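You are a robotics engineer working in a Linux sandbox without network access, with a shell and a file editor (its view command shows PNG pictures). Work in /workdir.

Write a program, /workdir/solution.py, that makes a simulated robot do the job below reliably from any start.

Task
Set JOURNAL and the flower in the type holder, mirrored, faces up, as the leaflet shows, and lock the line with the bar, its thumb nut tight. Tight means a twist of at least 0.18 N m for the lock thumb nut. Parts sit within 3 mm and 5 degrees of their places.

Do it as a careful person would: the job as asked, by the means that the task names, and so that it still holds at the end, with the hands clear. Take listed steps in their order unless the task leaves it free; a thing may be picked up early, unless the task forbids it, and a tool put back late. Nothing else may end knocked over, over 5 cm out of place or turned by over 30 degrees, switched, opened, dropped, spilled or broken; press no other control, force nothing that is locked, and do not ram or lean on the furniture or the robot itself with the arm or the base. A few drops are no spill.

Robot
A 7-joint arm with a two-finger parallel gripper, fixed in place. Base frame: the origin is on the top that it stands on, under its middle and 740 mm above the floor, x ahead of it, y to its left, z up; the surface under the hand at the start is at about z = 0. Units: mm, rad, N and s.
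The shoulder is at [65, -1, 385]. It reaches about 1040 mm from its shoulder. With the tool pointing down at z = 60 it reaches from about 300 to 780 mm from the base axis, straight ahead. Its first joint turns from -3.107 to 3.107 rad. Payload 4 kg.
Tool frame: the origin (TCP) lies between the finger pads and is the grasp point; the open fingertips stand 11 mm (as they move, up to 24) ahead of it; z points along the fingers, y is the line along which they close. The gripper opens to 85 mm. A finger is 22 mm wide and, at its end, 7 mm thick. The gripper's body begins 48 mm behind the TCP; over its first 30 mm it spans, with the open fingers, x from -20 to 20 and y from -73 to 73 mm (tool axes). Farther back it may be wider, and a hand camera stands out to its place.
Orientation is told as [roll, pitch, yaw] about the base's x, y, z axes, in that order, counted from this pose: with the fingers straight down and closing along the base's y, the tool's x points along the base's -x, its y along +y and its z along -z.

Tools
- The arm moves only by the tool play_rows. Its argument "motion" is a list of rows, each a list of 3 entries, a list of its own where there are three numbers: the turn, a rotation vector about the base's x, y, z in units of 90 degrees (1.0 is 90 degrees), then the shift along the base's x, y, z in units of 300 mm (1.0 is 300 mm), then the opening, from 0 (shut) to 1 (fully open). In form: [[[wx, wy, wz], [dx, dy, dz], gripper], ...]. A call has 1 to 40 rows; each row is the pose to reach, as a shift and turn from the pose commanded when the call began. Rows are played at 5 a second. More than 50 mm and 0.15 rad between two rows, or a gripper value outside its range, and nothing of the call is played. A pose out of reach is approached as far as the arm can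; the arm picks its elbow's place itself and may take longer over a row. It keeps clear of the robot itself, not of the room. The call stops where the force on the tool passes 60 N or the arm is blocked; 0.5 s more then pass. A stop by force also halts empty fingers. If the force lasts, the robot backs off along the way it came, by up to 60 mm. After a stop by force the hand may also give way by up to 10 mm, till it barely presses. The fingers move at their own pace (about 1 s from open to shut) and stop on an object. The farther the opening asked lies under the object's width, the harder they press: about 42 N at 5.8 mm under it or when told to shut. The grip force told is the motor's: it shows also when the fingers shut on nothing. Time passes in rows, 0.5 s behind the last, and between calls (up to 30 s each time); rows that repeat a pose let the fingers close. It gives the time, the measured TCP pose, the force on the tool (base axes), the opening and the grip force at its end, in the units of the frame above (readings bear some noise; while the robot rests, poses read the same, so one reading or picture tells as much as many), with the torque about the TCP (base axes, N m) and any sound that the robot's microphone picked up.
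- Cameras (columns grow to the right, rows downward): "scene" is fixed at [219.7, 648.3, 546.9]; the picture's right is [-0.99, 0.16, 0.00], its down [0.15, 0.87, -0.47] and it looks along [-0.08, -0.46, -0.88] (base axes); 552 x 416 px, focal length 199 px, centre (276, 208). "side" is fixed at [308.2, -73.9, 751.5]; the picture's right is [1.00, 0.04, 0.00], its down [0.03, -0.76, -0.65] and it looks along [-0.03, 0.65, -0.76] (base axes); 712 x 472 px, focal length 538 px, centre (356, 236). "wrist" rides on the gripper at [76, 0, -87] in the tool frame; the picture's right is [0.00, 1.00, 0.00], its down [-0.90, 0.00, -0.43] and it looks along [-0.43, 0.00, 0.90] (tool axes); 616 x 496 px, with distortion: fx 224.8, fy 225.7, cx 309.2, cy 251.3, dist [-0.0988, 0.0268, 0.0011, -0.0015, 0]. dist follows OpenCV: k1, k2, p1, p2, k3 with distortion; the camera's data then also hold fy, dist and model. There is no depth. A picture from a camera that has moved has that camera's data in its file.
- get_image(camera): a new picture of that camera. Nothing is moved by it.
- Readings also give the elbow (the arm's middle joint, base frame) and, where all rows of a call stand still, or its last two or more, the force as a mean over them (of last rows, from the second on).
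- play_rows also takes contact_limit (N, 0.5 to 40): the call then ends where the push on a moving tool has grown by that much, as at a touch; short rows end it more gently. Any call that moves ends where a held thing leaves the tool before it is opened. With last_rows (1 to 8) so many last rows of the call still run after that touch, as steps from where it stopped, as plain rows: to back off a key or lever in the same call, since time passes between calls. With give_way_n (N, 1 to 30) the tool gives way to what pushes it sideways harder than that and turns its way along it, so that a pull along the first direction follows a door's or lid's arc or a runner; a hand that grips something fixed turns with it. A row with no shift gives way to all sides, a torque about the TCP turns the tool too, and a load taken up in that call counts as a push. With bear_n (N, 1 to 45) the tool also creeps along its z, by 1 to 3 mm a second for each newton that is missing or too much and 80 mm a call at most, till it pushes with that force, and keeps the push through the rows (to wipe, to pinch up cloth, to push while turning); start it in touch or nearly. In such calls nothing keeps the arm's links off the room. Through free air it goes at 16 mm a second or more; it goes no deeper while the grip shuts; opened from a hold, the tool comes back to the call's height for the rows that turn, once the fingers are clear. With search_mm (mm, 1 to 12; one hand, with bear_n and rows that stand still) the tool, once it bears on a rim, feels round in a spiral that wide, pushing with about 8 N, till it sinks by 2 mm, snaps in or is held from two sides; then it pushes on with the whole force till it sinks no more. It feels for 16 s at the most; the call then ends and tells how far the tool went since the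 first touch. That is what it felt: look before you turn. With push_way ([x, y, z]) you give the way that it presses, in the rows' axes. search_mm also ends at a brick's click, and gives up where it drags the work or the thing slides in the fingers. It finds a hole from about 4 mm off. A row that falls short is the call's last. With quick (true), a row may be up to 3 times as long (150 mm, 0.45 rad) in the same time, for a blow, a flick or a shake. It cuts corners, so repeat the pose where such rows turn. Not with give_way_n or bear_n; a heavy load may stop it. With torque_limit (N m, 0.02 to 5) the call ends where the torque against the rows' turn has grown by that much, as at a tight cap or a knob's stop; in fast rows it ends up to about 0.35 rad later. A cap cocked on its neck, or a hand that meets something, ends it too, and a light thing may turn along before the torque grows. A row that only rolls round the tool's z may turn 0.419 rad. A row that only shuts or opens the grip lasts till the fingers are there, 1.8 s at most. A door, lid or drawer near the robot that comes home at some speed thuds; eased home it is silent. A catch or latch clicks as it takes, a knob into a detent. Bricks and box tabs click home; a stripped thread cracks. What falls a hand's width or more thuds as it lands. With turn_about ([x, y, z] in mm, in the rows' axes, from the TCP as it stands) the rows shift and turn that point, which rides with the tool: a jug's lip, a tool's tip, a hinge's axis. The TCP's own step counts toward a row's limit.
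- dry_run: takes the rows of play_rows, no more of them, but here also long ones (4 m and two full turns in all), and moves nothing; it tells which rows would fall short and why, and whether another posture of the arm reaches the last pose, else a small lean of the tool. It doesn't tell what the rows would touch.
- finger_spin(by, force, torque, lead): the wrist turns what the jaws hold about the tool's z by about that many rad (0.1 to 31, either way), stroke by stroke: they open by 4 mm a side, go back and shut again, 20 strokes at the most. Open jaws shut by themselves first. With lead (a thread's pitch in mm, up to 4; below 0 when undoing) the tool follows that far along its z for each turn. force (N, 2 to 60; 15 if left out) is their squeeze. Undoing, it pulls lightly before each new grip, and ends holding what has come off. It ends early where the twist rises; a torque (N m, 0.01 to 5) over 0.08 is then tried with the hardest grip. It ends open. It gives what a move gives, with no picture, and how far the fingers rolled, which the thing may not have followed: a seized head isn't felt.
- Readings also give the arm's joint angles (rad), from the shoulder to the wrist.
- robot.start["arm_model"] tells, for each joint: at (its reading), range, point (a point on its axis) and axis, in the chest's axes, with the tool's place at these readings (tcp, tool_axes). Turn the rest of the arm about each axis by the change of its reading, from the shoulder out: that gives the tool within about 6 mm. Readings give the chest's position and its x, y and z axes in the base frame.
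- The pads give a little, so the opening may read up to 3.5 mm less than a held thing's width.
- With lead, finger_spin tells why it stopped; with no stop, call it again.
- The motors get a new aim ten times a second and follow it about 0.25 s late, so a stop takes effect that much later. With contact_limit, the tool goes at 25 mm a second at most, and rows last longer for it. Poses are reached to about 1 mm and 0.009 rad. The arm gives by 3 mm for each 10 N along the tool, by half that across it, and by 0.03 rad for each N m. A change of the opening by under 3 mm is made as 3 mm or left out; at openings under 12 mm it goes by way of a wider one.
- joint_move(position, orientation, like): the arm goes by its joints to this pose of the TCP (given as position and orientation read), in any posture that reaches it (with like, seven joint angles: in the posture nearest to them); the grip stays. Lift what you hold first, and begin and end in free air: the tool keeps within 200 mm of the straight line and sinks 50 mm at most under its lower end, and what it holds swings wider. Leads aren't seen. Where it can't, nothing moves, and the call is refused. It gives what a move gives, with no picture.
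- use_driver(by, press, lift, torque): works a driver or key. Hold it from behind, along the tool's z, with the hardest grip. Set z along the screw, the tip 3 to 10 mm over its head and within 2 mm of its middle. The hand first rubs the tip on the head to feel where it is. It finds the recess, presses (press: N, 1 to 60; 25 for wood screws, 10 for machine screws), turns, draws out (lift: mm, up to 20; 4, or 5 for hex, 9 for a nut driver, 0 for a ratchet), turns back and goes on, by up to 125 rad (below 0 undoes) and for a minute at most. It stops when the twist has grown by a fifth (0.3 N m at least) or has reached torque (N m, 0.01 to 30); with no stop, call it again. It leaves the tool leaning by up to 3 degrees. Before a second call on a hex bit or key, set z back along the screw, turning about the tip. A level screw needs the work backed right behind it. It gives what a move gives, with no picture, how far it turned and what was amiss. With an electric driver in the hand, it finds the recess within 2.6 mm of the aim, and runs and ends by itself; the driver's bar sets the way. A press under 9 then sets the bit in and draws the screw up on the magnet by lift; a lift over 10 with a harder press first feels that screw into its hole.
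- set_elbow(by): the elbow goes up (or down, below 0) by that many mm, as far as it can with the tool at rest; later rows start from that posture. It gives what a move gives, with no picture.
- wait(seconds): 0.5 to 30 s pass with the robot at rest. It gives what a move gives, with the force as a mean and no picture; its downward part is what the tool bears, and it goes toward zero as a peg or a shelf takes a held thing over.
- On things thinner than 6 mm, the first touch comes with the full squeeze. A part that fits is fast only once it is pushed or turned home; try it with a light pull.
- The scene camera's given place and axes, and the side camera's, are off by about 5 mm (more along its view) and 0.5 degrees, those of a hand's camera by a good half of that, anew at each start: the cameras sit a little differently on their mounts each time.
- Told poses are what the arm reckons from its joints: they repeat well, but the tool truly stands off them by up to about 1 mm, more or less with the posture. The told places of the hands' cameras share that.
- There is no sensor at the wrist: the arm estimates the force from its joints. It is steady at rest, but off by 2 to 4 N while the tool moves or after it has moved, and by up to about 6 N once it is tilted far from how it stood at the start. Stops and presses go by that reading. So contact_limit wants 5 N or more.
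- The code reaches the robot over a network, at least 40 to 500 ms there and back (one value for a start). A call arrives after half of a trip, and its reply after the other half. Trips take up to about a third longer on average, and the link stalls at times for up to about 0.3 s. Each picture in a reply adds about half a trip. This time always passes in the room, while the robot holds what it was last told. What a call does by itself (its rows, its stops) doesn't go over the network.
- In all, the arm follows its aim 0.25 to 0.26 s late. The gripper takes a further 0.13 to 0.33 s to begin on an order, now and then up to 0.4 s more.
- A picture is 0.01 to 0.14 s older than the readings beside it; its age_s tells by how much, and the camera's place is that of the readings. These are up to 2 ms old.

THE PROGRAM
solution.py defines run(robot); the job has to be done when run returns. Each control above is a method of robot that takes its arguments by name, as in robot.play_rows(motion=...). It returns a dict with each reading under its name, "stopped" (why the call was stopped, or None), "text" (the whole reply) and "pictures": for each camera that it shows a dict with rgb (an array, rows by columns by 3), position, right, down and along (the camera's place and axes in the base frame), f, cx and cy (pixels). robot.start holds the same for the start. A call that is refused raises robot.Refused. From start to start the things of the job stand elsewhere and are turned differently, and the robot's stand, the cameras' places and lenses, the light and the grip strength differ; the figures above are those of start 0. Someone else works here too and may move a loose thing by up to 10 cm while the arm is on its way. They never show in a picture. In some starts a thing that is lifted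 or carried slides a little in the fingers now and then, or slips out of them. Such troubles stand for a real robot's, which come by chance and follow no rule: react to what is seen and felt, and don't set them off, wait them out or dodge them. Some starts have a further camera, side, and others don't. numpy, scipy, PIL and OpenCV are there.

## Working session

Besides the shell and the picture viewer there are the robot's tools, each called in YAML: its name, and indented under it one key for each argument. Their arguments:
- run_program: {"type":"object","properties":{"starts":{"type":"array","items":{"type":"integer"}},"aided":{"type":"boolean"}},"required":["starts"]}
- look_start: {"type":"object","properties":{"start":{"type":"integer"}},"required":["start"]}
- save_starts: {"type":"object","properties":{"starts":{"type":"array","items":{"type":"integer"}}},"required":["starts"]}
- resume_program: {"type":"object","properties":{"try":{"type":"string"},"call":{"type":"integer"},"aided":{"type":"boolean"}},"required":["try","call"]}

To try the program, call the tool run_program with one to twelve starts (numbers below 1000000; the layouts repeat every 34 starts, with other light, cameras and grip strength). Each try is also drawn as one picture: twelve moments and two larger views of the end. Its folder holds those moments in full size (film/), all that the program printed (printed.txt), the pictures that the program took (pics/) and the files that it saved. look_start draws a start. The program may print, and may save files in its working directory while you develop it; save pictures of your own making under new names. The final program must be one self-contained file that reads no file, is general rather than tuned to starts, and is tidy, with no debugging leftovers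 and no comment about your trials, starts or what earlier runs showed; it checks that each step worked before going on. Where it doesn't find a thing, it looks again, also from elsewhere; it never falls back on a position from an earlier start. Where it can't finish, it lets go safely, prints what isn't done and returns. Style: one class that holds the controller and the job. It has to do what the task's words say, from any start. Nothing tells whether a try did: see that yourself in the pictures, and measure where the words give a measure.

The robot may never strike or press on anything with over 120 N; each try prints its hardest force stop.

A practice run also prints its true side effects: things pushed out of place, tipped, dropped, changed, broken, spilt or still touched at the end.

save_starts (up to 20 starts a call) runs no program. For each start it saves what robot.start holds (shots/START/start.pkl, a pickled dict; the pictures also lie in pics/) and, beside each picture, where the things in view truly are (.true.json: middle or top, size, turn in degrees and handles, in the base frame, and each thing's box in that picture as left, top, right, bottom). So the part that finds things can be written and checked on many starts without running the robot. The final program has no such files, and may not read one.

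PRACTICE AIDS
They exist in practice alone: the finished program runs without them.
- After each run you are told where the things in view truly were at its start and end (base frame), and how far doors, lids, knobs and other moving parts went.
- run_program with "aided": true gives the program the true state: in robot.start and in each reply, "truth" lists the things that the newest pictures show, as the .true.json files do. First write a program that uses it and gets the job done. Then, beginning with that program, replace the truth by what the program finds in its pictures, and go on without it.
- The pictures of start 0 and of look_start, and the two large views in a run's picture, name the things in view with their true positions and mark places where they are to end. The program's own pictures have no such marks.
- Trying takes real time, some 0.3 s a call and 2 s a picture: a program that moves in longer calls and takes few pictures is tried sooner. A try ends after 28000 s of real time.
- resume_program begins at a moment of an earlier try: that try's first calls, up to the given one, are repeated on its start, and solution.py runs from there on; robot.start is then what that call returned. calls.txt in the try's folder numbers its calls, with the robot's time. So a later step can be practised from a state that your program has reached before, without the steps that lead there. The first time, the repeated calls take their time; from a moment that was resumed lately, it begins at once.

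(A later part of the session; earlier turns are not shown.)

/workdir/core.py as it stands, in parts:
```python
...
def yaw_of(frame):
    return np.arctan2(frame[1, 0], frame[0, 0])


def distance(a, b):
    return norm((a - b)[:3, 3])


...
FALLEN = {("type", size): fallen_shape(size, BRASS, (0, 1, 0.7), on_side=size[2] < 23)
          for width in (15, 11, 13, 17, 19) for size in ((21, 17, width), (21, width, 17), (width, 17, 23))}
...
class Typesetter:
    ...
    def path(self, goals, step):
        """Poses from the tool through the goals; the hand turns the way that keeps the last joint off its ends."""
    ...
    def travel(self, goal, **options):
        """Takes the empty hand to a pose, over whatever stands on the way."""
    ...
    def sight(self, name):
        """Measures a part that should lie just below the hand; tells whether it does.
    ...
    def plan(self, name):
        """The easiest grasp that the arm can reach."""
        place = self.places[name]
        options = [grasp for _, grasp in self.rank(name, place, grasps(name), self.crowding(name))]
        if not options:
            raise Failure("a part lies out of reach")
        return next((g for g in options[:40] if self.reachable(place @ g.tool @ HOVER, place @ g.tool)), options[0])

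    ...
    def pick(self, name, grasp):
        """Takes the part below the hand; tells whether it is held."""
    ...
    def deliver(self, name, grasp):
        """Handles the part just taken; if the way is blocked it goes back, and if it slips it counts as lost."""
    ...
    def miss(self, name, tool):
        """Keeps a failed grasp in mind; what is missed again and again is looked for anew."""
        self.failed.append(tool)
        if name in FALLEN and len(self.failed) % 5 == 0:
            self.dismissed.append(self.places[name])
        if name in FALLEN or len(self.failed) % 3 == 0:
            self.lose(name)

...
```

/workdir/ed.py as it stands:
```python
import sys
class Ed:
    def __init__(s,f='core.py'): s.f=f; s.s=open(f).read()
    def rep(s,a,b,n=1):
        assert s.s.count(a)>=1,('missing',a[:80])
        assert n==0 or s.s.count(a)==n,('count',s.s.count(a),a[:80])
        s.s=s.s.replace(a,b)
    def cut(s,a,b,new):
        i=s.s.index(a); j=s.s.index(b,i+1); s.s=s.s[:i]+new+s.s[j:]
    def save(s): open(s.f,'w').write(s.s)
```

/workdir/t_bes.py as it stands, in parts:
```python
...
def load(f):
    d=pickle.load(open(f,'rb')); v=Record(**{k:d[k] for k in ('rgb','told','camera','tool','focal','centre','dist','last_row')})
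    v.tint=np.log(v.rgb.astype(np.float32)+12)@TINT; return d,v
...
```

View /workdir/runs/052_start155/film.png

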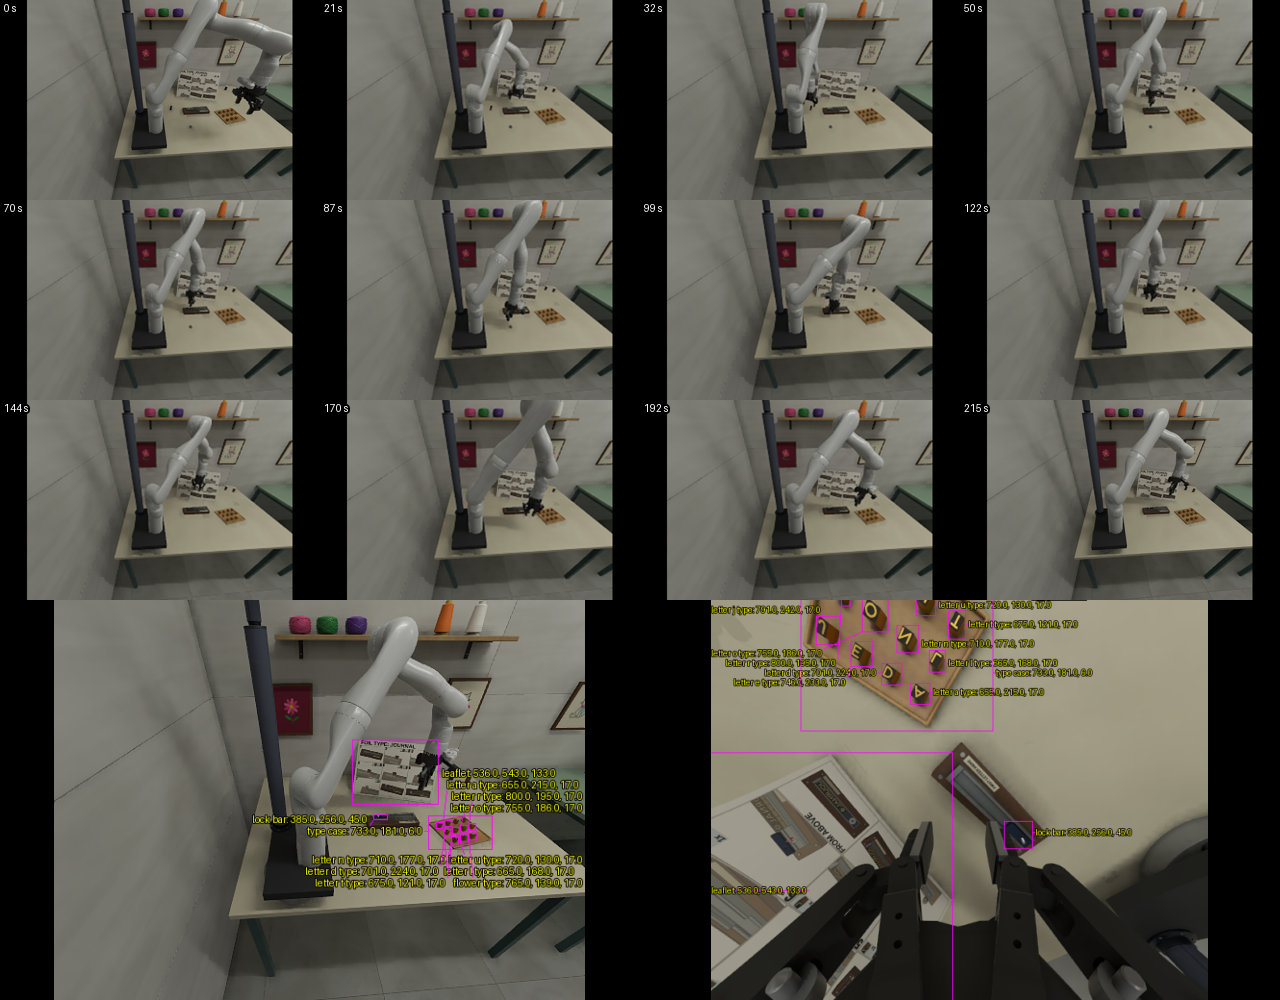

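```bash
cd /workdir && cat > /tmp/e.py <<'EOF'
import sys; sys.path.insert(0,'/workdir')
from ed import Ed
e=Ed()
e.rep('''        self.failed = []  # poses of the tool at which a grasp has failed
''','''        self.failed = []  # poses of the tool at which a grasp has failed
        self.wavered = 0  # how many close looks in a row have each given another pose for a part
''')
e.rep('''        expected, grasp = self.places[name], self.plan(name)
        if not self.travel(expected''','''        expected, grasp = self.places[name], self.plan(name)
        wavered, self.wavered = self.wavered, 0
        if not self.travel(expected''')
e.rep('''        elif name not in FALLEN and not self.sight(name):''','''        elif name not in FALLEN and wavered < 4 and not self.sight(name):''')
e.rep('''        elif distance(expected, self.places[name]) < 6 and abs(yaw_of(inv(expected) @ self.places[name])) < 0.2:
            if self.pick(name, grasp):
                self.deliver(name, grasp)
            else:
                self.miss(name, expected @ grasp.tool)
''','''        elif distance(expected, self.places[name]) > 6 or abs(yaw_of(inv(expected) @ self.places[name])) > 0.2:
            self.wavered = wavered + 1
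        elif self.pick(name, grasp):
            self.deliver(name, grasp)
        else:
            self.miss(name, expected @ grasp.tool)
''')
e.save()
EOF
python /tmp/e.py; cat dev.py | head -3; cat mk.sh; ./mk.sh; awk 'length>120' core.py
```

```text
DROPS=['nut','bar']; ONLY=['bar','nut']; CHANCE=1; TIMES=1; NEAR=7; TILT=0.06; SEED=6

# ======== fake drops
#!/bin/bash
cd /workdir
if [ "$1" = final ]; then cp core.py solution.py; else cat core.py debug.py ${1:-dev.py} > solution.py; fi
python -c "import ast;ast.parse(open('solution.py').read())"
```

run_program:
  starts: [149]
  aided: true

```text
start 149: the program ran to its end; ended at 533 s after 221 calls; force stops 0; side effects: none; picture: runs/053_start149/film.png
truly, at the start (base frame, mm): letter j type middle [809.0, 135.0, 17.0], turned -36.0 degrees; letter o type middle [744.0, 124.0, 17.0], turned -36.0 degrees; letter u type middle [678.0, 112.0, 17.0], turned -36.0 degrees; letter r type middle [781.0, 96.0, 17.0], turned -36.0 degrees; letter n type middle [707.0, 151.0, 17.0], turned -36.0 degrees; letter a type middle [698.0, 217.0, 17.0], turned -36.0 degrees; letter l type middle [670.0, 178.0, 17.0], turned -36.0 degrees; flower type middle [715.0, 85.0, 17.0], turned -36.0 degrees; lock bar middle [275.0, 313.0, 5.0], turned -46.0 degrees; lock thumb nut middle [239.0, 51.0, 6.0], turned -1.0 degrees; leaflet middle [544.0, 489.0, 133.0], turned -5.0 degrees; foil proof board middle [90.0, 386.0, 2.0], turned 6.0 degrees
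truly, at the end (base frame, mm): letter j type middle [809.0, 135.0, 17.0], turned -36.0 degrees; letter o type middle [744.0, 124.0, 17.0], turned -36.0 degrees; letter u type middle [678.0, 112.0, 17.0], turned -36.0 degrees; letter r type middle [781.0, 96.0, 17.0], turned -36.0 degrees; letter n type middle [707.0, 151.0, 17.0], turned -36.0 degrees; letter a type middle [698.0, 217.0, 17.0], turned -36.0 degrees; letter l type middle [670.0, 178.0, 17.0], turned -36.0 degrees; flower type middle [715.0, 85.0, 17.0], turned -36.0 degrees; lock bar middle [385.0, 156.0, 44.0], turned 0.0 degrees; lock thumb nut middle [375.0, 156.0, 55.0], turned 70.0 degrees; letter t type middle [641.0, 140.0, 17.0], turned -36.0 degrees; leaflet middle [544.0, 489.0, 133.0], turned -5.0 degrees; type case middle [725.0, 137.0, 6.0], turned -36.0 degrees; letter d type middle [735.0, 190.0, 17.0], turned -36.0 degrees; foil proof board middle [90.0, 386.0, 2.0], turned 6.0 degrees; letter e type middle [772.0, 162.0, 17.0], turned -36.0 degrees
```

```bash
cd /workdir && cp core.py core_v13.py && : > dev.py && ./mk.sh final && python -m pyflakes solution.py 2>&1 | head; grep -n "print\|open(" solution.py
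```

```text
python3.13: No module named pyflakes
822:            if found.score > 0.82 and self.in_the_open(found.pose):
891:    def in_the_open(self, spot):
953:                if f.score > 0.6 and stands_out(view, name, f.pose, self.table) and self.in_the_open(f.spot):
1450:            print(f"Stopped: {failure}.")
1456:            print(f"Not in place: {', '.join(self.todo())}.")
```

run_program:
  starts: [178,179,180,181,182,183,184,185,186,187,188,189]

```text
start 178: the program ran to its end; ended at 678 s after 284 calls; force stops 0; side effects: none; picture: runs/054_start178/film.png
truly, at the start (base frame, mm): letter j type middle [748.0, 303.0, 17.0], turned -15.0 degrees; letter o type middle [691.0, 269.0, 17.0], turned -15.0 degrees; letter u type middle [634.0, 234.0, 17.0], turned -15.0 degrees; letter r type middle [736.0, 256.0, 17.0], turned -15.0 degrees; letter n type middle [647.0, 281.0, 17.0], turned -15.0 degrees; letter a type middle [615.0, 339.0, 17.0], turned -15.0 degrees; letter l type middle [603.0, 293.0, 17.0], turned -15.0 degrees; flower type middle [679.0, 222.0, 17.0], turned -15.0 degrees; lock bar middle [419.0, 329.0, 5.0], turned -170.0 degrees; lock thumb nut middle [346.0, 36.0, 6.0], turned -93.0 degrees; letter t type middle [590.0, 247.0, 17.0], turned -15.0 degrees; letter d type middle [660.0, 327.0, 17.0], turned -15.0 degrees; type case middle [669.0, 275.0, 6.0], turned -15.0 degrees; letter e type middle [704.0, 315.0, 17.0], turned -15.0 degrees; leaflet middle [390.0, 531.0, 133.0], turned -4.0 degrees
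truly, at the end (base frame, mm): letter j type middle [482.0, 207.0, 52.0], turned 0.0 degrees; letter o type middle [468.0, 207.0, 52.0], turned 0.0 degrees; letter u type middle [453.0, 207.0, 52.0], turned 0.0 degrees; letter r type middle [438.0, 207.0, 52.0], turned 0.0 degrees; letter n type middle [423.0, 207.0, 52.0], turned 0.0 degrees; letter a type middle [406.0, 207.0, 52.0], turned 0.0 degrees; letter l type middle [391.0, 207.0, 52.0], turned 0.0 degrees; flower type middle [376.0, 206.0, 52.0], turned 0.0 degrees; lock bar middle [335.0, 206.0, 44.0], turned 0.0 degrees; lock thumb nut middle [325.0, 206.0, 55.0], turned -86.0 degrees; letter t type middle [590.0, 247.0, 17.0], turned -15.0 degrees; leaflet middle [390.0, 531.0, 133.0], turned -4.0 degrees; letter d type middle [660.0, 327.0, 17.0], turned -15.0 degrees; type case middle [669.0, 275.0, 6.0], turned -15.0 degrees; letter e type middle [704.0, 315.0, 17.0], turned -15.0 degrees

start 179: the program ran to its end; ended at 814 s after 303 calls; force stops 0; side effects: none; picture: runs/054_start179/film.png
truly, at the start (base frame, mm): letter j type middle [698.0, 342.0, 17.0], turned 34.0 degrees; letter o type middle [687.0, 277.0, 17.0], turned 34.0 degrees; letter u type middle [675.0, 211.0, 17.0], turned 34.0 degrees; letter r type middle [725.0, 302.0, 17.0], turned 34.0 degrees; letter n type middle [648.0, 251.0, 17.0], turned 34.0 degrees; letter a type middle [583.0, 266.0, 17.0], turned 34.0 degrees; letter l type middle [610.0, 226.0, 17.0], turned 34.0 degrees; flower type middle [713.0, 237.0, 17.0], turned 34.0 degrees; lock bar middle [408.0, 336.0, 5.0], turned 9.0 degrees; lock thumb nut middle [371.0, 112.0, 6.0], turned 67.0 degrees; letter d type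 middle [622.0, 291.0, 17.0], turned 34.0 degrees; letter t type middle [636.0, 186.0, 17.0], turned 34.0 degrees; letter e type middle [660.0, 317.0, 17.0], turned 34.0 degrees; type case middle [667.0, 264.0, 6.0], turned 34.0 degrees; leaflet middle [378.0, 538.0, 133.0], turned 5.0 degrees
truly, at the end (base frame, mm): letter j type middle [482.0, 256.0, 52.0], turned 0.0 degrees; letter o type middle [468.0, 256.0, 52.0], turned 0.0 degrees; letter u type middle [453.0, 256.0, 52.0], turned 0.0 degrees; letter r type middle [438.0, 256.0, 52.0], turned 0.0 degrees; letter n type middle [423.0, 256.0, 52.0], turned 0.0 degrees; letter a type middle [406.0, 256.0, 52.0], turned 0.0 degrees; letter l type middle [391.0, 256.0, 52.0], turned 0.0 degrees; flower type middle [375.0, 256.0, 52.0], turned 0.0 degrees; lock bar middle [335.0, 256.0, 44.0], turned 0.0 degrees; lock thumb nut middle [325.0, 256.0, 55.0], turned 135.0 degrees; leaflet middle [378.0, 538.0, 133.0], turned 5.0 degrees; letter d type middle [622.0, 291.0, 17.0], turned 34.0 degrees; letter t type middle [636.0, 186.0, 17.0], turned 34.0 degrees; letter e type middle [660.0, 317.0, 17.0], turned 34.0 degrees; type case middle [667.0, 264.0, 6.0], turned 34.0 degrees

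start 180: the program ran to its end; ended at 900 s after 429 calls; force stops 0; side effects: none; picture: runs/054_start180/film.png
truly, at the start (base frame, mm): letter j type middle [681.0, 207.0, 17.0], turned 32.0 degrees; letter o type middle [668.0, 142.0, 17.0], turned 32.0 degrees; letter u type middle [654.0, 77.0, 17.0], turned 32.0 degrees; letter r type middle [707.0, 167.0, 17.0], turned 32.0 degrees; letter n type middle [629.0, 118.0, 17.0], turned 32.0 degrees; letter a type middle [564.0, 134.0, 17.0], turned 32.0 degrees; letter l type middle [590.0, 93.0, 17.0], turned 32.0 degrees; flower type middle [693.0, 102.0, 17.0], turned 32.0 degrees; lock bar middle [224.0, 305.0, 5.0], turned -141.0 degrees; lock thumb nut middle [530.0, 346.0, 6.0], turned -4.0 degrees; letter t type middle [615.0, 53.0, 17.0], turned 32.0 degrees
truly, at the end (base frame, mm): letter j type middle [532.0, 256.0, 52.0], turned 0.0 degrees; letter o type middle [518.0, 256.0, 52.0], turned 0.0 degrees; letter u type middle [502.0, 256.0, 52.0], turned 0.0 degrees; letter r type middle [488.0, 256.0, 52.0], turned 0.0 degrees; letter n type middle [473.0, 257.0, 52.0], turned 0.0 degrees; letter a type middle [456.0, 257.0, 52.0], turned 0.0 degrees; letter l type middle [441.0, 257.0, 52.0], turned 0.0 degrees; flower type middle [426.0, 256.0, 52.0], turned 0.0 degrees; lock bar middle [384.0, 256.0, 44.0], turned 0.0 degrees; lock thumb nut middle [375.0, 256.0, 55.0], turned 56.0 degrees; letter d type middle [603.0, 158.0, 17.0], turned 32.0 degrees; letter e type middle [642.0, 183.0, 17.0], turned 32.0 degrees; type case middle [648.0, 130.0, 6.0], turned 32.0 degrees; leaflet middle [528.0, 558.0, 133.0], turned -12.0 degrees; letter t type middle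 [615.0, 53.0, 17.0], turned 32.0 degrees

start 181: the program ran to its end; ended at 815 s after 313 calls; force stops 0; side effects: none; picture: runs/054_start181/film.png
truly, at the start (base frame, mm): letter j type middle [509.0, 593.0, 17.0], turned 40.0 degrees; letter o type middle [504.0, 527.0, 17.0], turned 40.0 degrees; letter u type middle [499.0, 460.0, 17.0], turned 40.0 degrees; letter r type middle [539.0, 556.0, 17.0], turned 40.0 degrees; letter n type middle [469.0, 497.0, 17.0], turned 40.0 degrees; letter a type middle [402.0, 505.0, 17.0], turned 40.0 degrees; letter l type middle [433.0, 468.0, 17.0], turned 40.0 degrees; flower type middle [535.0, 490.0, 17.0], turned 40.0 degrees; lock bar middle [359.0, 340.0, 5.0], turned -81.0 degrees; lock thumb nut middle [244.0, 204.0, 6.0], turned -63.0 degrees
truly, at the end (base frame, mm): letter j type middle [337.0, 416.0, 52.0], turned 45.0 degrees; letter o type middle [327.0, 406.0, 52.0], turned 45.0 degrees; letter u type middle [316.0, 395.0, 52.0], turned 45.0 degrees; letter r type middle [305.0, 385.0, 52.0], turned 45.0 degrees; letter n type middle [295.0, 375.0, 52.0], turned 45.0 degrees; letter a type middle [283.0, 363.0, 52.0], turned 45.0 degrees; letter l type middle [272.0, 352.0, 52.0], turned 45.0 degrees; flower type middle [261.0, 341.0, 52.0], turned 45.0 degrees; lock bar middle [233.0, 312.0, 44.0], turned 45.0 degrees; lock thumb nut middle [225.0, 305.0, 55.0], turned -105.0 degrees; leaflet middle [102.0, 517.0, 133.0], turned 34.0 degrees; letter t type middle [464.0, 431.0, 17.0], turned 40.0 degrees; letter d type middle [438.0, 534.0, 17.0], turned 40.0 degrees; type case middle [486.0, 512.0, 6.0], turned 40.0 degrees; letter e type middle [473.0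, 564.0, 17.0], turned 40.0 degrees

start 182: the program ran to its end; ended at 724 s after 307 calls; force stops 0; side effects: none; picture: runs/054_start182/film.png
truly, at the start (base frame, mm): letter j type middle [654.0, 123.0, 17.0], turned 5.0 degrees; letter o type middle [612.0, 72.0, 17.0], turned 5.0 degrees; letter u type middle [570.0, 20.0, 17.0], turned 5.0 degrees; letter r type middle [658.0, 75.0, 17.0], turned 5.0 degrees; letter n type middle [566.0, 68.0, 17.0], turned 5.0 degrees; letter a type middle [516.0, 112.0, 17.0], turned 5.0 degrees; letter l type middle [521.0, 64.0, 17.0], turned 5.0 degrees; flower type middle [616.0, 24.0, 17.0], turned 5.0 degrees; lock bar middle [328.0, 81.0, 5.0], turned 56.0 degrees; lock thumb nut middle [291.0, 253.0, 6.0], turned -73.0 degrees; letter d type middle [562.0, 116.0, 17.0], turned 5.0 degrees; letter e type middle [608.0, 119.0, 17.0], turned 5.0 degrees; type case middle [589.0, 70.0, 6.0], turned 5.0 degrees; letter t type middle [525.0, 16.0, 17.0], turned 5.0 degrees; leaflet middle [539.0, 493.0, 133.0], turned -10.0 degrees
truly, at the end (base frame, mm): letter j type middle [532.0, 206.0, 52.0], turned 0.0 degrees; letter o type middle [518.0, 206.0, 52.0], turned 0.0 degrees; letter u type middle [502.0, 206.0, 52.0], turned 0.0 degrees; letter r type middle [488.0, 206.0, 52.0], turned 0.0 degrees; letter n type middle [473.0, 206.0, 52.0], turned 0.0 degrees; letter a type middle [456.0, 206.0, 52.0], turned 0.0 degrees; letter l type middle [441.0, 206.0, 52.0], turned 0.0 degrees; flower type middle [426.0, 206.0, 52.0], turned 0.0 degrees; lock bar middle [385.0, 206.0, 44.0], turned 0.0 degrees; lock thumb nut middle [375.0, 206.0, 55.0], turned -17.0 degrees;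 letter d type middle [562.0, 116.0, 17.0], turned 5.0 degrees; letter e type middle [608.0, 119.0, 17.0], turned 5.0 degrees; letter t type middle [525.0, 16.0, 17.0], turned 5.0 degrees; type case middle [589.0, 70.0, 6.0], turned 5.0 degrees; leaflet middle [539.0, 493.0, 133.0], turned -10.0 degrees

start 183: the program ran to its end; ended at 722 s after 323 calls; force stops 0; side effects: none; picture: runs/054_start183/film.png
truly, at the start (base frame, mm): letter j type middle [809.0, 135.0, 17.0], turned -36.0 degrees; letter o type middle [744.0, 124.0, 17.0], turned -36.0 degrees; letter u type middle [678.0, 112.0, 17.0], turned -36.0 degrees; letter r type middle [781.0, 96.0, 17.0], turned -36.0 degrees; letter n type middle [707.0, 151.0, 17.0], turned -36.0 degrees; letter a type middle [698.0, 217.0, 17.0], turned -36.0 degrees; letter l type middle [670.0, 178.0, 17.0], turned -36.0 degrees; flower type middle [715.0, 85.0, 17.0], turned -36.0 degrees; lock bar middle [275.0, 313.0, 5.0], turned -46.0 degrees; lock thumb nut middle [239.0, 51.0, 6.0], turned -1.0 degrees; letter t type middle [641.0, 140.0, 17.0], turned -36.0 degrees; type case middle [725.0, 137.0, 6.0], turned -36.0 degrees; letter d type middle [735.0, 190.0, 17.0], turned -36.0 degrees; letter e type middle [772.0, 162.0, 17.0], turned -36.0 degrees
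truly, at the end (base frame, mm): letter j type middle [532.0, 156.0, 52.0], turned 0.0 degrees; letter o type middle [518.0, 156.0, 52.0], turned 0.0 degrees; letter u type middle [502.0, 156.0, 52.0], turned 0.0 degrees; letter r type middle [488.0, 156.0, 52.0], turned 0.0 degrees; letter n type middle [473.0, 156.0, 52.0], turned 0.0 degrees; letter a type middle [456.0, 157.0, 52.0], turned 0.0 degrees; letter l type middle [441.0, 156.0, 52.0], turned 0.0 degrees; flower type middle [426.0, 157.0, 52.0], turned 0.0 degrees; lock bar middle [385.0, 156.0, 44.0], turned 0.0 degrees; lock thumb nut middle [375.0, 156.0, 55.0], turned 54.0 degrees; letter t type middle [641.0, 140.0, 17.0], turned -36.0 degrees; type case middle [725.0, 137.0, 6.0], turned -36.0 degrees; letter d type middle [735.0, 190.0, 17.0], turned -36.0 degrees; leaflet middle [544.0, 489.0, 133.0], turned -5.0 degrees; letter e type middle [772.0, 162.0, 17.0], turned -36.0 degrees

start 184: the program ran to its end; ended at 758 s after 359 calls; force stops 0; side effects: none; picture: runs/054_start184/film.png
truly, at the start (base frame, mm): letter j type middle [417.0, -104.0, 17.0], turned -126.0 degrees; letter o type middle [406.0, -38.0, 17.0], turned -126.0 degrees; letter u type middle [394.0, 27.0, 17.0], turned -126.0 degrees; letter r type middle [378.0, -75.0, 17.0], turned -126.0 degrees; letter n type middle [433.0, -1.0, 17.0], turned -126.0 degrees; letter a type middle [499.0, 7.0, 17.0], turned -126.0 degrees; letter l type middle [460.0, 36.0, 17.0], turned -126.0 degrees; flower type middle [367.0, -10.0, 17.0], turned -126.0 degrees; lock bar middle [581.0, 441.0, 5.0], turned 62.0 degrees; lock thumb nut middle [504.0, 255.0, 6.0], turned -47.0 degrees; letter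 t type middle [421.0, 64.0, 17.0], turned -126.0 degrees; letter d type middle [471.0, -30.0, 17.0], turned -126.0 degrees; type case middle [419.0, -20.0, 6.0], turned -126.0 degrees; letter e type middle [444.0, -67.0, 17.0], turned -126.0 degrees
truly, at the end (base frame, mm): letter j type middle [512.0, 149.0, 52.0], turned -135.0 degrees; letter o type middle [522.0, 159.0, 52.0], turned -135.0 degrees; letter u type middle [533.0, 171.0, 52.0], turned -135.0 degrees; letter r type middle [543.0, 181.0, 52.0], turned -135.0 degrees; letter n type middle [554.0, 191.0, 52.0], turned -135.0 degrees; letter a type middle [565.0, 203.0, 52.0], turned -135.0 degrees; letter l type middle [576.0, 214.0, 52.0], turned -135.0 degrees; flower type middle [587.0, 225.0, 52.0], turned -135.0 degrees; lock bar middle [617.0, 254.0, 44.0], turned -135.0 degrees; lock thumb nut middle [623.0, 261.0, 55.0], turned 21.0 degrees; letter t type middle [421.0, 64.0, 17.0], turned -126.0 degrees; letter d type middle [471.0, -30.0, 17.0], turned -126.0 degrees; type case middle [419.0, -20.0, 6.0], turned -126.0 degrees; letter e type middle [444.0, -67.0, 17.0], turned -126.0 degrees; leaflet middle [821.0, -6.0, 133.0], turned -128.0 degrees

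start 185: the program ran to its end; ended at 728 s after 319 calls; force stops 0; side effects: none; picture: runs/054_start185/film.png
truly, at the start (base frame, mm): letter j type middle [614.0, 226.0, 17.0], turned 33.0 degrees; letter o type middle [601.0, 161.0, 17.0], turned 33.0 degrees; letter u type middle [588.0, 96.0, 17.0], turned 33.0 degrees; letter r type middle [639.0, 186.0, 17.0], turned 33.0 degrees; letter n type middle [562.0, 136.0, 17.0], turned 33.0 degrees; letter a type middle [497.0, 152.0, 17.0], turned 33.0 degrees; letter l type middle [523.0, 112.0, 17.0], turned 33.0 degrees; flower type middle [626.0, 121.0, 17.0], turned 33.0 degrees; lock bar middle [343.0, 350.0, 5.0], turned 77.0 degrees; lock thumb nut middle [469.0, 385.0, 6.0], turned 122.0 degrees; letter t type middle [549.0, 71.0, 17.0], turned 33.0 degrees; letter d type middle [536.0, 177.0, 17.0], turned 33.0 degrees; type case middle [581.0, 149.0, 6.0], turned 33.0 degrees; letter e type middle [575.0, 202.0, 17.0], turned 33.0 degrees
truly, at the end (base frame, mm): letter j type middle [482.0, 256.0, 52.0], turned 0.0 degrees; letter o type middle [468.0, 256.0, 52.0], turned 0.0 degrees; letter u type middle [453.0, 256.0, 52.0], turned 0.0 degrees; letter r type middle [438.0, 256.0, 52.0], turned 0.0 degrees; letter n type middle [423.0, 256.0, 52.0], turned 0.0 degrees; letter a type middle [406.0, 256.0, 52.0], turned 0.0 degrees; letter l type middle [391.0, 256.0, 52.0], turned 0.0 degrees; flower type middle [375.0, 256.0, 52.0], turned 0.0 degrees; lock bar middle [335.0, 256.0, 44.0], turned 0.0 degrees; lock thumb nut middle [325.0, 256.0, 55.0], turned 165.0 degrees; letter d type middle [535.0, 177.0, 17.0], turned 34.0 degrees; letter e type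 middle [575.0, 202.0, 17.0], turned 32.0 degrees; type case middle [581.0, 149.0, 6.0], turned 33.0 degrees; letter t type middle [549.0, 71.0, 17.0], turned 33.0 degrees; leaflet middle [472.0, 550.0, 133.0], turned -2.0 degrees

start 186: the program ran to its end; ended at 773 s after 362 calls; force stops 0; side effects: none; picture: runs/054_start186/film.png
truly, at the start (base frame, mm): letter j type middle [759.0, -101.0, 17.0], turned 24.0 degrees; letter o type middle [737.0, -164.0, 17.0], turned 24.0 degrees; letter u type middle [714.0, -226.0, 17.0], turned 24.0 degrees; letter r type middle [779.0, -145.0, 17.0], turned 24.0 degrees; letter n type middle [694.0, -182.0, 17.0], turned 24.0 degrees; letter a type middle [633.0, -157.0, 17.0], turned 24.0 degrees; letter l type middle [652.0, -201.0, 17.0], turned 24.0 degrees; flower type middle [756.0, -208.0, 17.0], turned 24.0 degrees; lock bar middle [532.0, -135.0, 5.0], turned 48.0 degrees; lock thumb nut middle [260.0, -91.0, 6.0], turned -42.0 degrees; leaflet middle [677.0, 280.0, 133.0], turned 7.0 degrees; letter d type middle [675.0, -138.0, 17.0], turned 24.0 degrees
truly, at the end (base frame, mm): letter j type middle [632.0, -43.0, 52.0], turned 0.0 degrees; letter o type middle [619.0, -43.0, 52.0], turned 0.0 degrees; letter u type middle [603.0, -43.0, 52.0], turned 0.0 degrees; letter r type middle [588.0, -43.0, 52.0], turned 0.0 degrees; letter n type middle [573.0, -43.0, 52.0], turned 0.0 degrees; letter a type middle [556.0, -43.0, 52.0], turned 0.0 degrees; letter l type middle [542.0, -43.0, 52.0], turned 0.0 degrees; flower type middle [526.0, -43.0, 52.0], turned 0.0 degrees; lock bar middle [485.0, -43.0, 44.0], turned 0.0 degrees; lock thumb nut middle [475.0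, -44.0, 55.0], turned -138.0 degrees; letter d type middle [675.0, -138.0, 17.0], turned 24.0 degrees; letter e type middle [717.0, -119.0, 17.0], turned 26.0 degrees; type case middle [716.0, -173.0, 6.0], turned 24.0 degrees; letter t type middle [672.0, -245.0, 17.0], turned 24.0 degrees; leaflet middle [677.0, 280.0, 133.0], turned 7.0 degrees

start 187: the program ran to its end; ended at 726 s after 320 calls; force stops 0; side effects: none; picture: runs/054_start187/film.png
truly, at the start (base frame, mm): letter j type middle [789.0, 198.0, 17.0], turned 31.0 degrees; letter o type middle [774.0, 134.0, 17.0], turned 31.0 degrees; letter u type middle [759.0, 69.0, 17.0], turned 31.0 degrees; letter r type middle [813.0, 157.0, 17.0], turned 31.0 degrees; letter n type middle [734.0, 110.0, 17.0], turned 31.0 degrees; letter a type middle [670.0, 128.0, 17.0], turned 31.0 degrees; letter l type middle [695.0, 87.0, 17.0], turned 31.0 degrees; flower type middle [798.0, 92.0, 17.0], turned 31.0 degrees; lock bar middle [289.0, 300.0, 5.0], turned -121.0 degrees; lock thumb nut middle [467.0, 325.0, 6.0], turned -73.0 degrees; letter t type middle [719.0, 45.0, 17.0], turned 31.0 degrees
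truly, at the end (base frame, mm): letter j type middle [582.0, 256.0, 52.0], turned 0.0 degrees; letter o type middle [568.0, 256.0, 52.0], turned 1.0 degrees; letter u type middle [552.0, 256.0, 52.0], turned 0.0 degrees; letter r type middle [538.0, 257.0, 52.0], turned 0.0 degrees; letter n type middle [523.0, 257.0, 52.0], turned 0.0 degrees; letter a type middle [506.0, 256.0, 52.0], turned 0.0 degrees; letter l type middle [491.0, 257.0, 52.0], turned 0.0 degrees; flower type middle [476.0, 256.0, 52.0], turned 0.0 degrees; lock bar middle [435.0, 256.0, 44.0], turned 0.0 degrees; lock thumb nut middle [425.0, 256.0, 55.0], turned -54.0 degrees; leaflet middle [497.0, 553.0, 133.0], turned 7.0 degrees; letter d type middle [710.0, 151.0, 17.0], turned 31.0 degrees; letter e type middle [749.0, 175.0, 17.0], turned 31.0 degrees; type case middle [754.0, 122.0, 6.0], turned 31.0 degrees; letter t type middle [719.0, 45.0, 17.0], turned 31.0 degrees

start 188: the program ran to its end; ended at 780 s after 326 calls; force stops 0; side effects: none; picture: runs/054_start188/film.png
truly, at the start (base frame, mm): letter j type middle [723.0, 128.0, 17.0], turned -37.0 degrees; letter o type middle [657.0, 118.0, 17.0], turned -37.0 degrees; letter u type middle [591.0, 107.0, 17.0], turned -37.0 degrees; letter r type middle [694.0, 90.0, 17.0], turned -37.0 degrees; letter n type middle [620.0, 145.0, 17.0], turned -37.0 degrees; letter a type middle [612.0, 211.0, 17.0], turned -37.0 degrees; letter l type middle [584.0, 173.0, 17.0], turned -37.0 degrees; flower type middle [628.0, 79.0, 17.0], turned -37.0 degrees; lock bar middle [397.0, 364.0, 5.0], turned 42.0 degrees; lock thumb nut middle [186.0, 332.0, 6.0], turned 84.0 degrees; letter t type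 middle [555.0, 135.0, 17.0], turned -37.0 degrees; type case middle [639.0, 131.0, 6.0], turned -37.0 degrees; letter d type middle [649.0, 184.0, 17.0], turned -37.0 degrees; letter e type middle [686.0, 156.0, 17.0], turned -37.0 degrees
truly, at the end (base frame, mm): letter j type middle [482.0, 207.0, 52.0], turned 0.0 degrees; letter o type middle [468.0, 207.0, 52.0], turned 0.0 degrees; letter u type middle [453.0, 206.0, 52.0], turned 0.0 degrees; letter r type middle [438.0, 206.0, 52.0], turned 0.0 degrees; letter n type middle [423.0, 206.0, 52.0], turned 0.0 degrees; letter a type middle [406.0, 206.0, 52.0], turned 0.0 degrees; letter l type middle [391.0, 206.0, 52.0], turned 0.0 degrees; flower type middle [375.0, 206.0, 52.0], turned 0.0 degrees; lock bar middle [335.0, 206.0, 44.0], turned 0.0 degrees; lock thumb nut middle [325.0, 206.0, 55.0], turned 101.0 degrees; letter t type middle [555.0, 135.0, 17.0], turned -37.0 degrees; letter d type middle [649.0, 184.0, 17.0], turned -37.0 degrees; leaflet middle [411.0, 527.0, 133.0], turned -3.0 degrees; type case middle [639.0, 131.0, 6.0], turned -37.0 degrees; letter e type middle [686.0, 156.0, 17.0], turned -37.0 degrees

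start 189: the program ran to its end; ended at 685 s after 293 calls; force stops 0; side effects: none; picture: runs/054_start189/film.png
truly, at the start (base frame, mm): letter j type middle [791.0, 242.0, 17.0], turned 12.0 degrees; letter o type middle [755.0, 186.0, 17.0], turned 12.0 degrees; letter u type middle [720.0, 130.0, 17.0], turned 12.0 degrees; letter r type middle [800.0, 195.0, 17.0], turned 12.0 degrees; letter n type middle [710.0, 177.0, 17.0], turned 12.0 degrees; letter a type middle [655.0, 215.0, 17.0], turned 12.0 degrees; letter l type middle [665.0, 168.0, 17.0], turned 12.0 degrees; flower type middle [765.0, 139.0, 17.0], turned 12.0 degrees; lock bar middle [220.0, 321.0, 5.0], turned 75.0 degrees; lock thumb nut middle [342.0, 74.0, 6.0], turned -50.0 degrees; letter t type middle [675.0, 121.0, 17.0], turned 12.0 degrees
truly, at the end (base frame, mm): letter j type middle [532.0, 256.0, 52.0], turned 0.0 degrees; letter o type middle [519.0, 256.0, 52.0], turned 0.0 degrees; letter u type middle [503.0, 256.0, 52.0], turned 0.0 degrees; letter r type middle [488.0, 256.0, 52.0], turned 0.0 degrees; letter n type middle [473.0, 256.0, 52.0], turned 0.0 degrees; letter a type middle [457.0, 256.0, 52.0], turned 0.0 degrees; letter l type middle [441.0, 256.0, 52.0], turned 0.0 degrees; flower type middle [426.0, 256.0, 52.0], turned 0.0 degrees; lock bar middle [385.0, 256.0, 44.0], turned 0.0 degrees; lock thumb nut middle [375.0, 256.0, 55.0], turned 76.0 degrees; leaflet middle [536.0, 543.0, 133.0], turned -16.0 degrees; letter d type middle [701.0, 224.0, 17.0], turned 12.0 degrees; letter t type middle [675.0, 121.0, 17.0], turned 12.0 degrees; letter e type middle [746.0, 233.0, 17.0], turned 12.0 degrees; type case middle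 [733.0, 181.0, 6.0], turned 12.0 degrees
```

```bash
cd /workdir; for d in runs/054_start*; do echo "$d printed=[$(cat $d/printed.txt)] calls=$(wc -l < $d/calls.txt)"; done; head -12 runs/054_start180/calls.txt | cut -c1-220; tail -25 runs/054_start180/calls.txt | cut -c1-220; ls runs/054_start180 runs/054_start180/film; ls runs/054_start180/pics | head -5
```

```text
runs/054_start178 printed=[] calls=284
runs/054_start179 printed=[] calls=303
runs/054_start180 printed=[] calls=429
runs/054_start181 printed=[] calls=313
runs/054_start182 printed=[] calls=307
runs/054_start183 printed=[] calls=323
runs/054_start184 printed=[] calls=359
runs/054_start185 printed=[] calls=319
runs/054_start186 printed=[] calls=362
runs/054_start187 printed=[] calls=320
runs/054_start188 printed=[] calls=326
runs/054_start189 printed=[] calls=293
1 2.4 s play_rows
2 5.7 s play_rows
3 5.7 s get_image
4 8.2 s play_rows
5 8.2 s get_image
6 11.6 s play_rows
7 11.7 s get_image
8 13.4 s play_rows
9 13.5 s get_image
10 16.6 s play_rows
11 16.7 s get_image
12 17.6 s play_rows
405 809.6 s play_rows
406 814.3 s play_rows
407 815.9 s play_rows
408 820.6 s play_rows
409 822.1 s play_rows
410 826.9 s play_rows
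411 828.4 s play_rows
412 833.2 s play_rows
413 834.5 s play_rows
414 839.2 s play_rows
415 840.6 s play_rows
416 845.3 s play_rows
417 846.7 s play_rows
418 851.4 s play_rows
419 852.8 s play_rows
420 857.5 s play_rows
421 858.8 s play_rows
422 863.6 s play_rows
423 889.7 s finger_spin
424 890.7 s play_rows
425 893.4 s play_rows
426 894.5 s play_rows
427 898.3 s play_rows
428 898.4 s get_image
429 899.6 s play_rows
runs/054_start180:
calls.txt
film
film.png
pics
printed.txt
solution.py

runs/054_start180/film:
00_0s.png
01_41s.png
02_66s.png
03_101s.png
04_155s.png
05_220s.png
06_274s.png
07_382s.png
08_535s.png
09_703s.png
10_783s.png
11_900s.png
000_scene.json
000_scene.png
000_side.json
000_side.png
000_wrist.json
```

View /workdir/runs/054_start180/film.png

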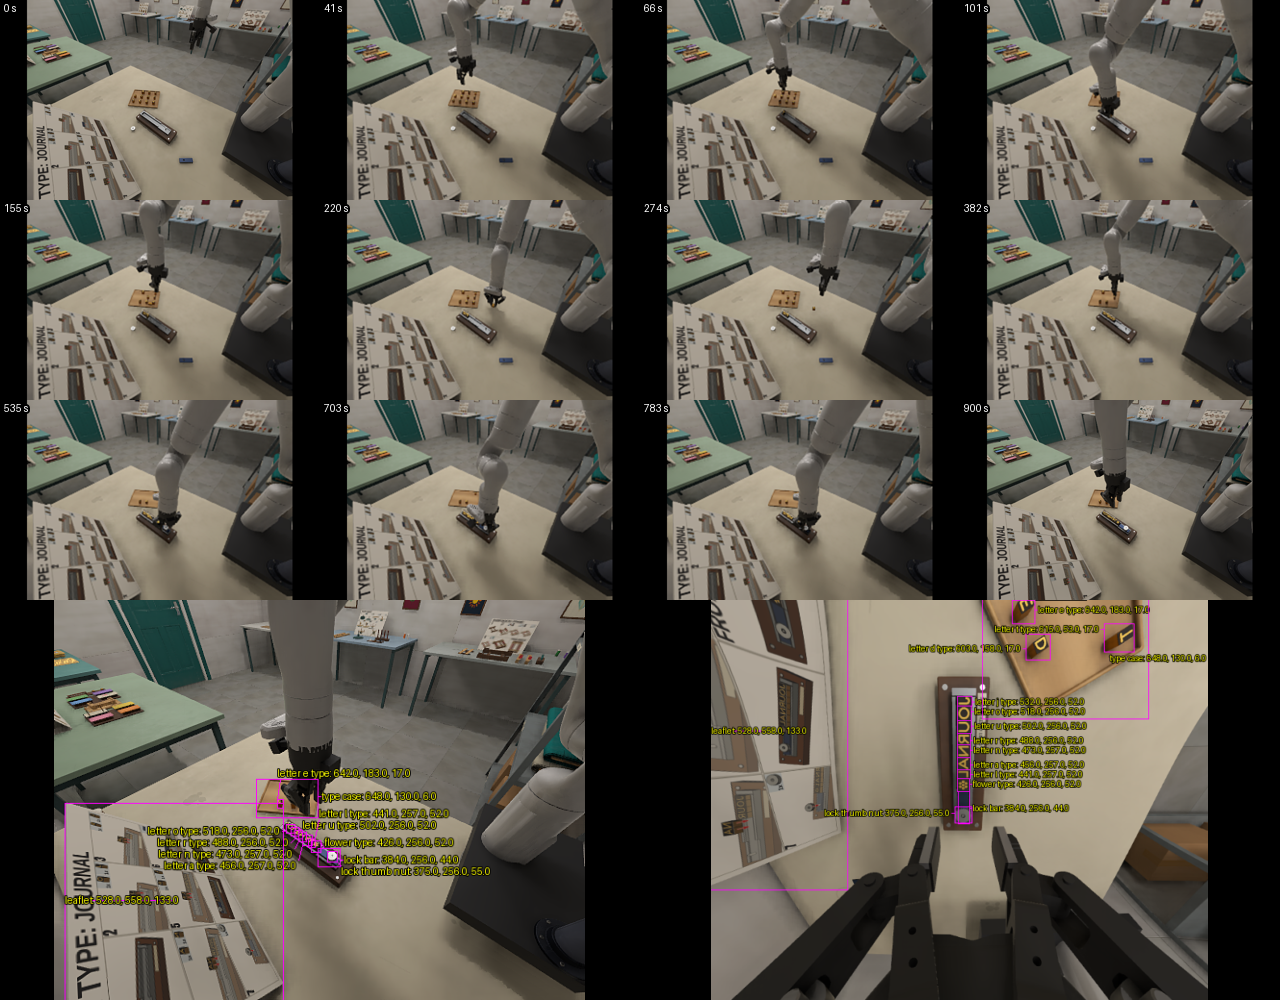

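```bash
cd /workdir && ls runs/054_start180/pics | sed -n 5,12p; cat runs/054_start180/pics/$(ls runs/054_start180/pics | grep json | sed -n 5p) | head -c 600; echo; cat > incid.py <<'EOF'
import sys, glob, json, numpy as np
for d in sorted(glob.glob(f'runs/{sys.argv[1]}_start*')):
    fs = sorted(f for f in glob.glob(d + '/pics/*wrist.json') if '/000_' not in f and 'true' not in f)
    P = np.array([json.load(open(f))['position'] for f in fs])
    last = P[-1]
    s = ''
    for p in P:
        s += 'C' if np.linalg.norm(p - last) < 6 else 'H' if p[2] > 340 else 'S' if p[2] > 245 else 'i' if p[2] > 175 else '.'
    print(d[-3:], len(P), s)
EOF
python incid.py 054
```

```text
000_wrist.json
000_wrist.png
004_wrist.json
004_wrist.png
006_wrist.json
006_wrist.png
009_wrist.json
009_wrist.png
{"position": [417.9, -123.0, 419.9], "right": [0.4333, -0.9012, 0.0038], "down": [-0.8744, -0.4195, 0.2436], "along": [-0.218, -0.1089, -0.9698], "f": 224.8, "cx": 309.2, "cy": 251.3, "fy": 225.7, "dist": [-0.0988, 0.0268, 0.0011, -0.0015, 0], "model": "radial", "age_s": 0.109}
178 39 HHSiiiHSiiii.ii.ii.ii.ii.ii.ii.iCiiiiiC
179 44 HHSiiiHSi.ii.ii.ii.iiiSi.iiCSi.ii.ii.iCiiiiC
180 65 HHHSiiiHSi.ii.ii.iiiSiCSiiiSiiiSiiiSiSiSi.ii.ii.ii.ii.iCSSiiiiiiC
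181 45 HHHSiiiHSi.ii.ii.ii.ii.ii.ii.ii.iCii.iiSi.iiC
182 38 HHSiiiHSi.ii.ii.ii.ii.ii.ii.ii.iCiiiiC
183 48 HHSiiiHSiiii.ii.ii.ii.ii.ii.ii.iCiiiSiiiSS...iiC
184 52 HHSiiiHHHSi.ii.Si.Ci.ii.ii.Si.ii.SCiiiCSiiiSiiiiiiiC
185 46 HHSiiiHSi.iiCSiCSiii.ii.ii.ii.ii.ii.ii.iCiiiiC
186 53 HHSiiiHSi.ii.ii.iiCSii.ii.ii.ii.ii.iCiiSiSi..iSiiiiiC
187 46 HHSiiiHSiiii.i.ii.iiii.ii.ii.ii.ii.iCSSiiiiiiC
188 42 HHSiiiHSi.ii.ii.ii.ii.ii.ii.ii.iCiiSiiiiiC
189 41 HHSiiiHSiiii.ii.ii.ii.ii.ii.ii.iCSSiiiiiC
```

```bash
cd /workdir && : > dev.py && ./mk.sh; python -c "
print([34*(1000+37*k)+20+k for k in range(12)])
print([34*(9000+91*k)+(32+k)%34 for k in range(12)])"; cat summ.py
```

```text
[34020, 35279, 36538, 37797, 39056, 40315, 41574, 42833, 44092, 45351, 46610, 47869]
[306032, 309127, 312188, 315283, 318378, 321473, 324568, 327663, 330758, 333853, 336948, 340043]
import sys,glob,re
for d in sorted(glob.glob(f'/workdir/runs/{sys.argv[1]}*'),key=lambda d:int(d.split('start')[1].split('_')[0])):
    try: L=open(d+'/log.txt').read()
    except Exception: continue
    out=[]
    for blk in L.split('===== ')[1:]:
        n=blk.split('\n')[0]; s=n[:3]+':'
        for l in blk.split('\n'):
            if 'set_grip<pick' in l: s+='p' if float(re.search(r' o ([-\d.]+)',l)[1])>5 and 'o 3' not in l else 'x'
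            if 'SEARCH' in l: s+='S'
            if 'INSPECT' in l: s+='i'
            if 'FREE_SPOT' in l: s+='g'
            if 'left the tool' in l or 'FAKE' in l: s+='!'
            if 'SIGHT' in l and 'False' in l: s+='?'
            if 'blocked' in l and ' dry ' not in l: s+='B'
            if 'out of reach' in l and ' dry ' not in l: s+='R'
            if 'feel<pick' in l and 'stopped' in l: s+='c'
            if 'finger_spin' in l: s+='T' if 'rose to' in l else 't'
            m=re.search(r'GAUGE.* dev \[ *([-\d.]+) +([-\d.]+) +([-\d.]+)',l)
            if m and max(abs(float(m[1])),abs(float(m[3])))>1.6: s+='(%s,%s)'%(m[1],m[3])
            m=re.search(r'LOWER ([-\d.]+)',l)
            if m and (abs(float(m[1]))>1.8 or n=='nut'): s+='[%s]'%m[1]
        k=len(re.findall(' dry ',blk)); out.append(s+('d%d'%k if k else ''))
    print(d.split('/')[-1],' '.join(out),'|',L.strip().split('\n')[-1][:60], 'CRASH' if 'Traceback' in L else '')
```

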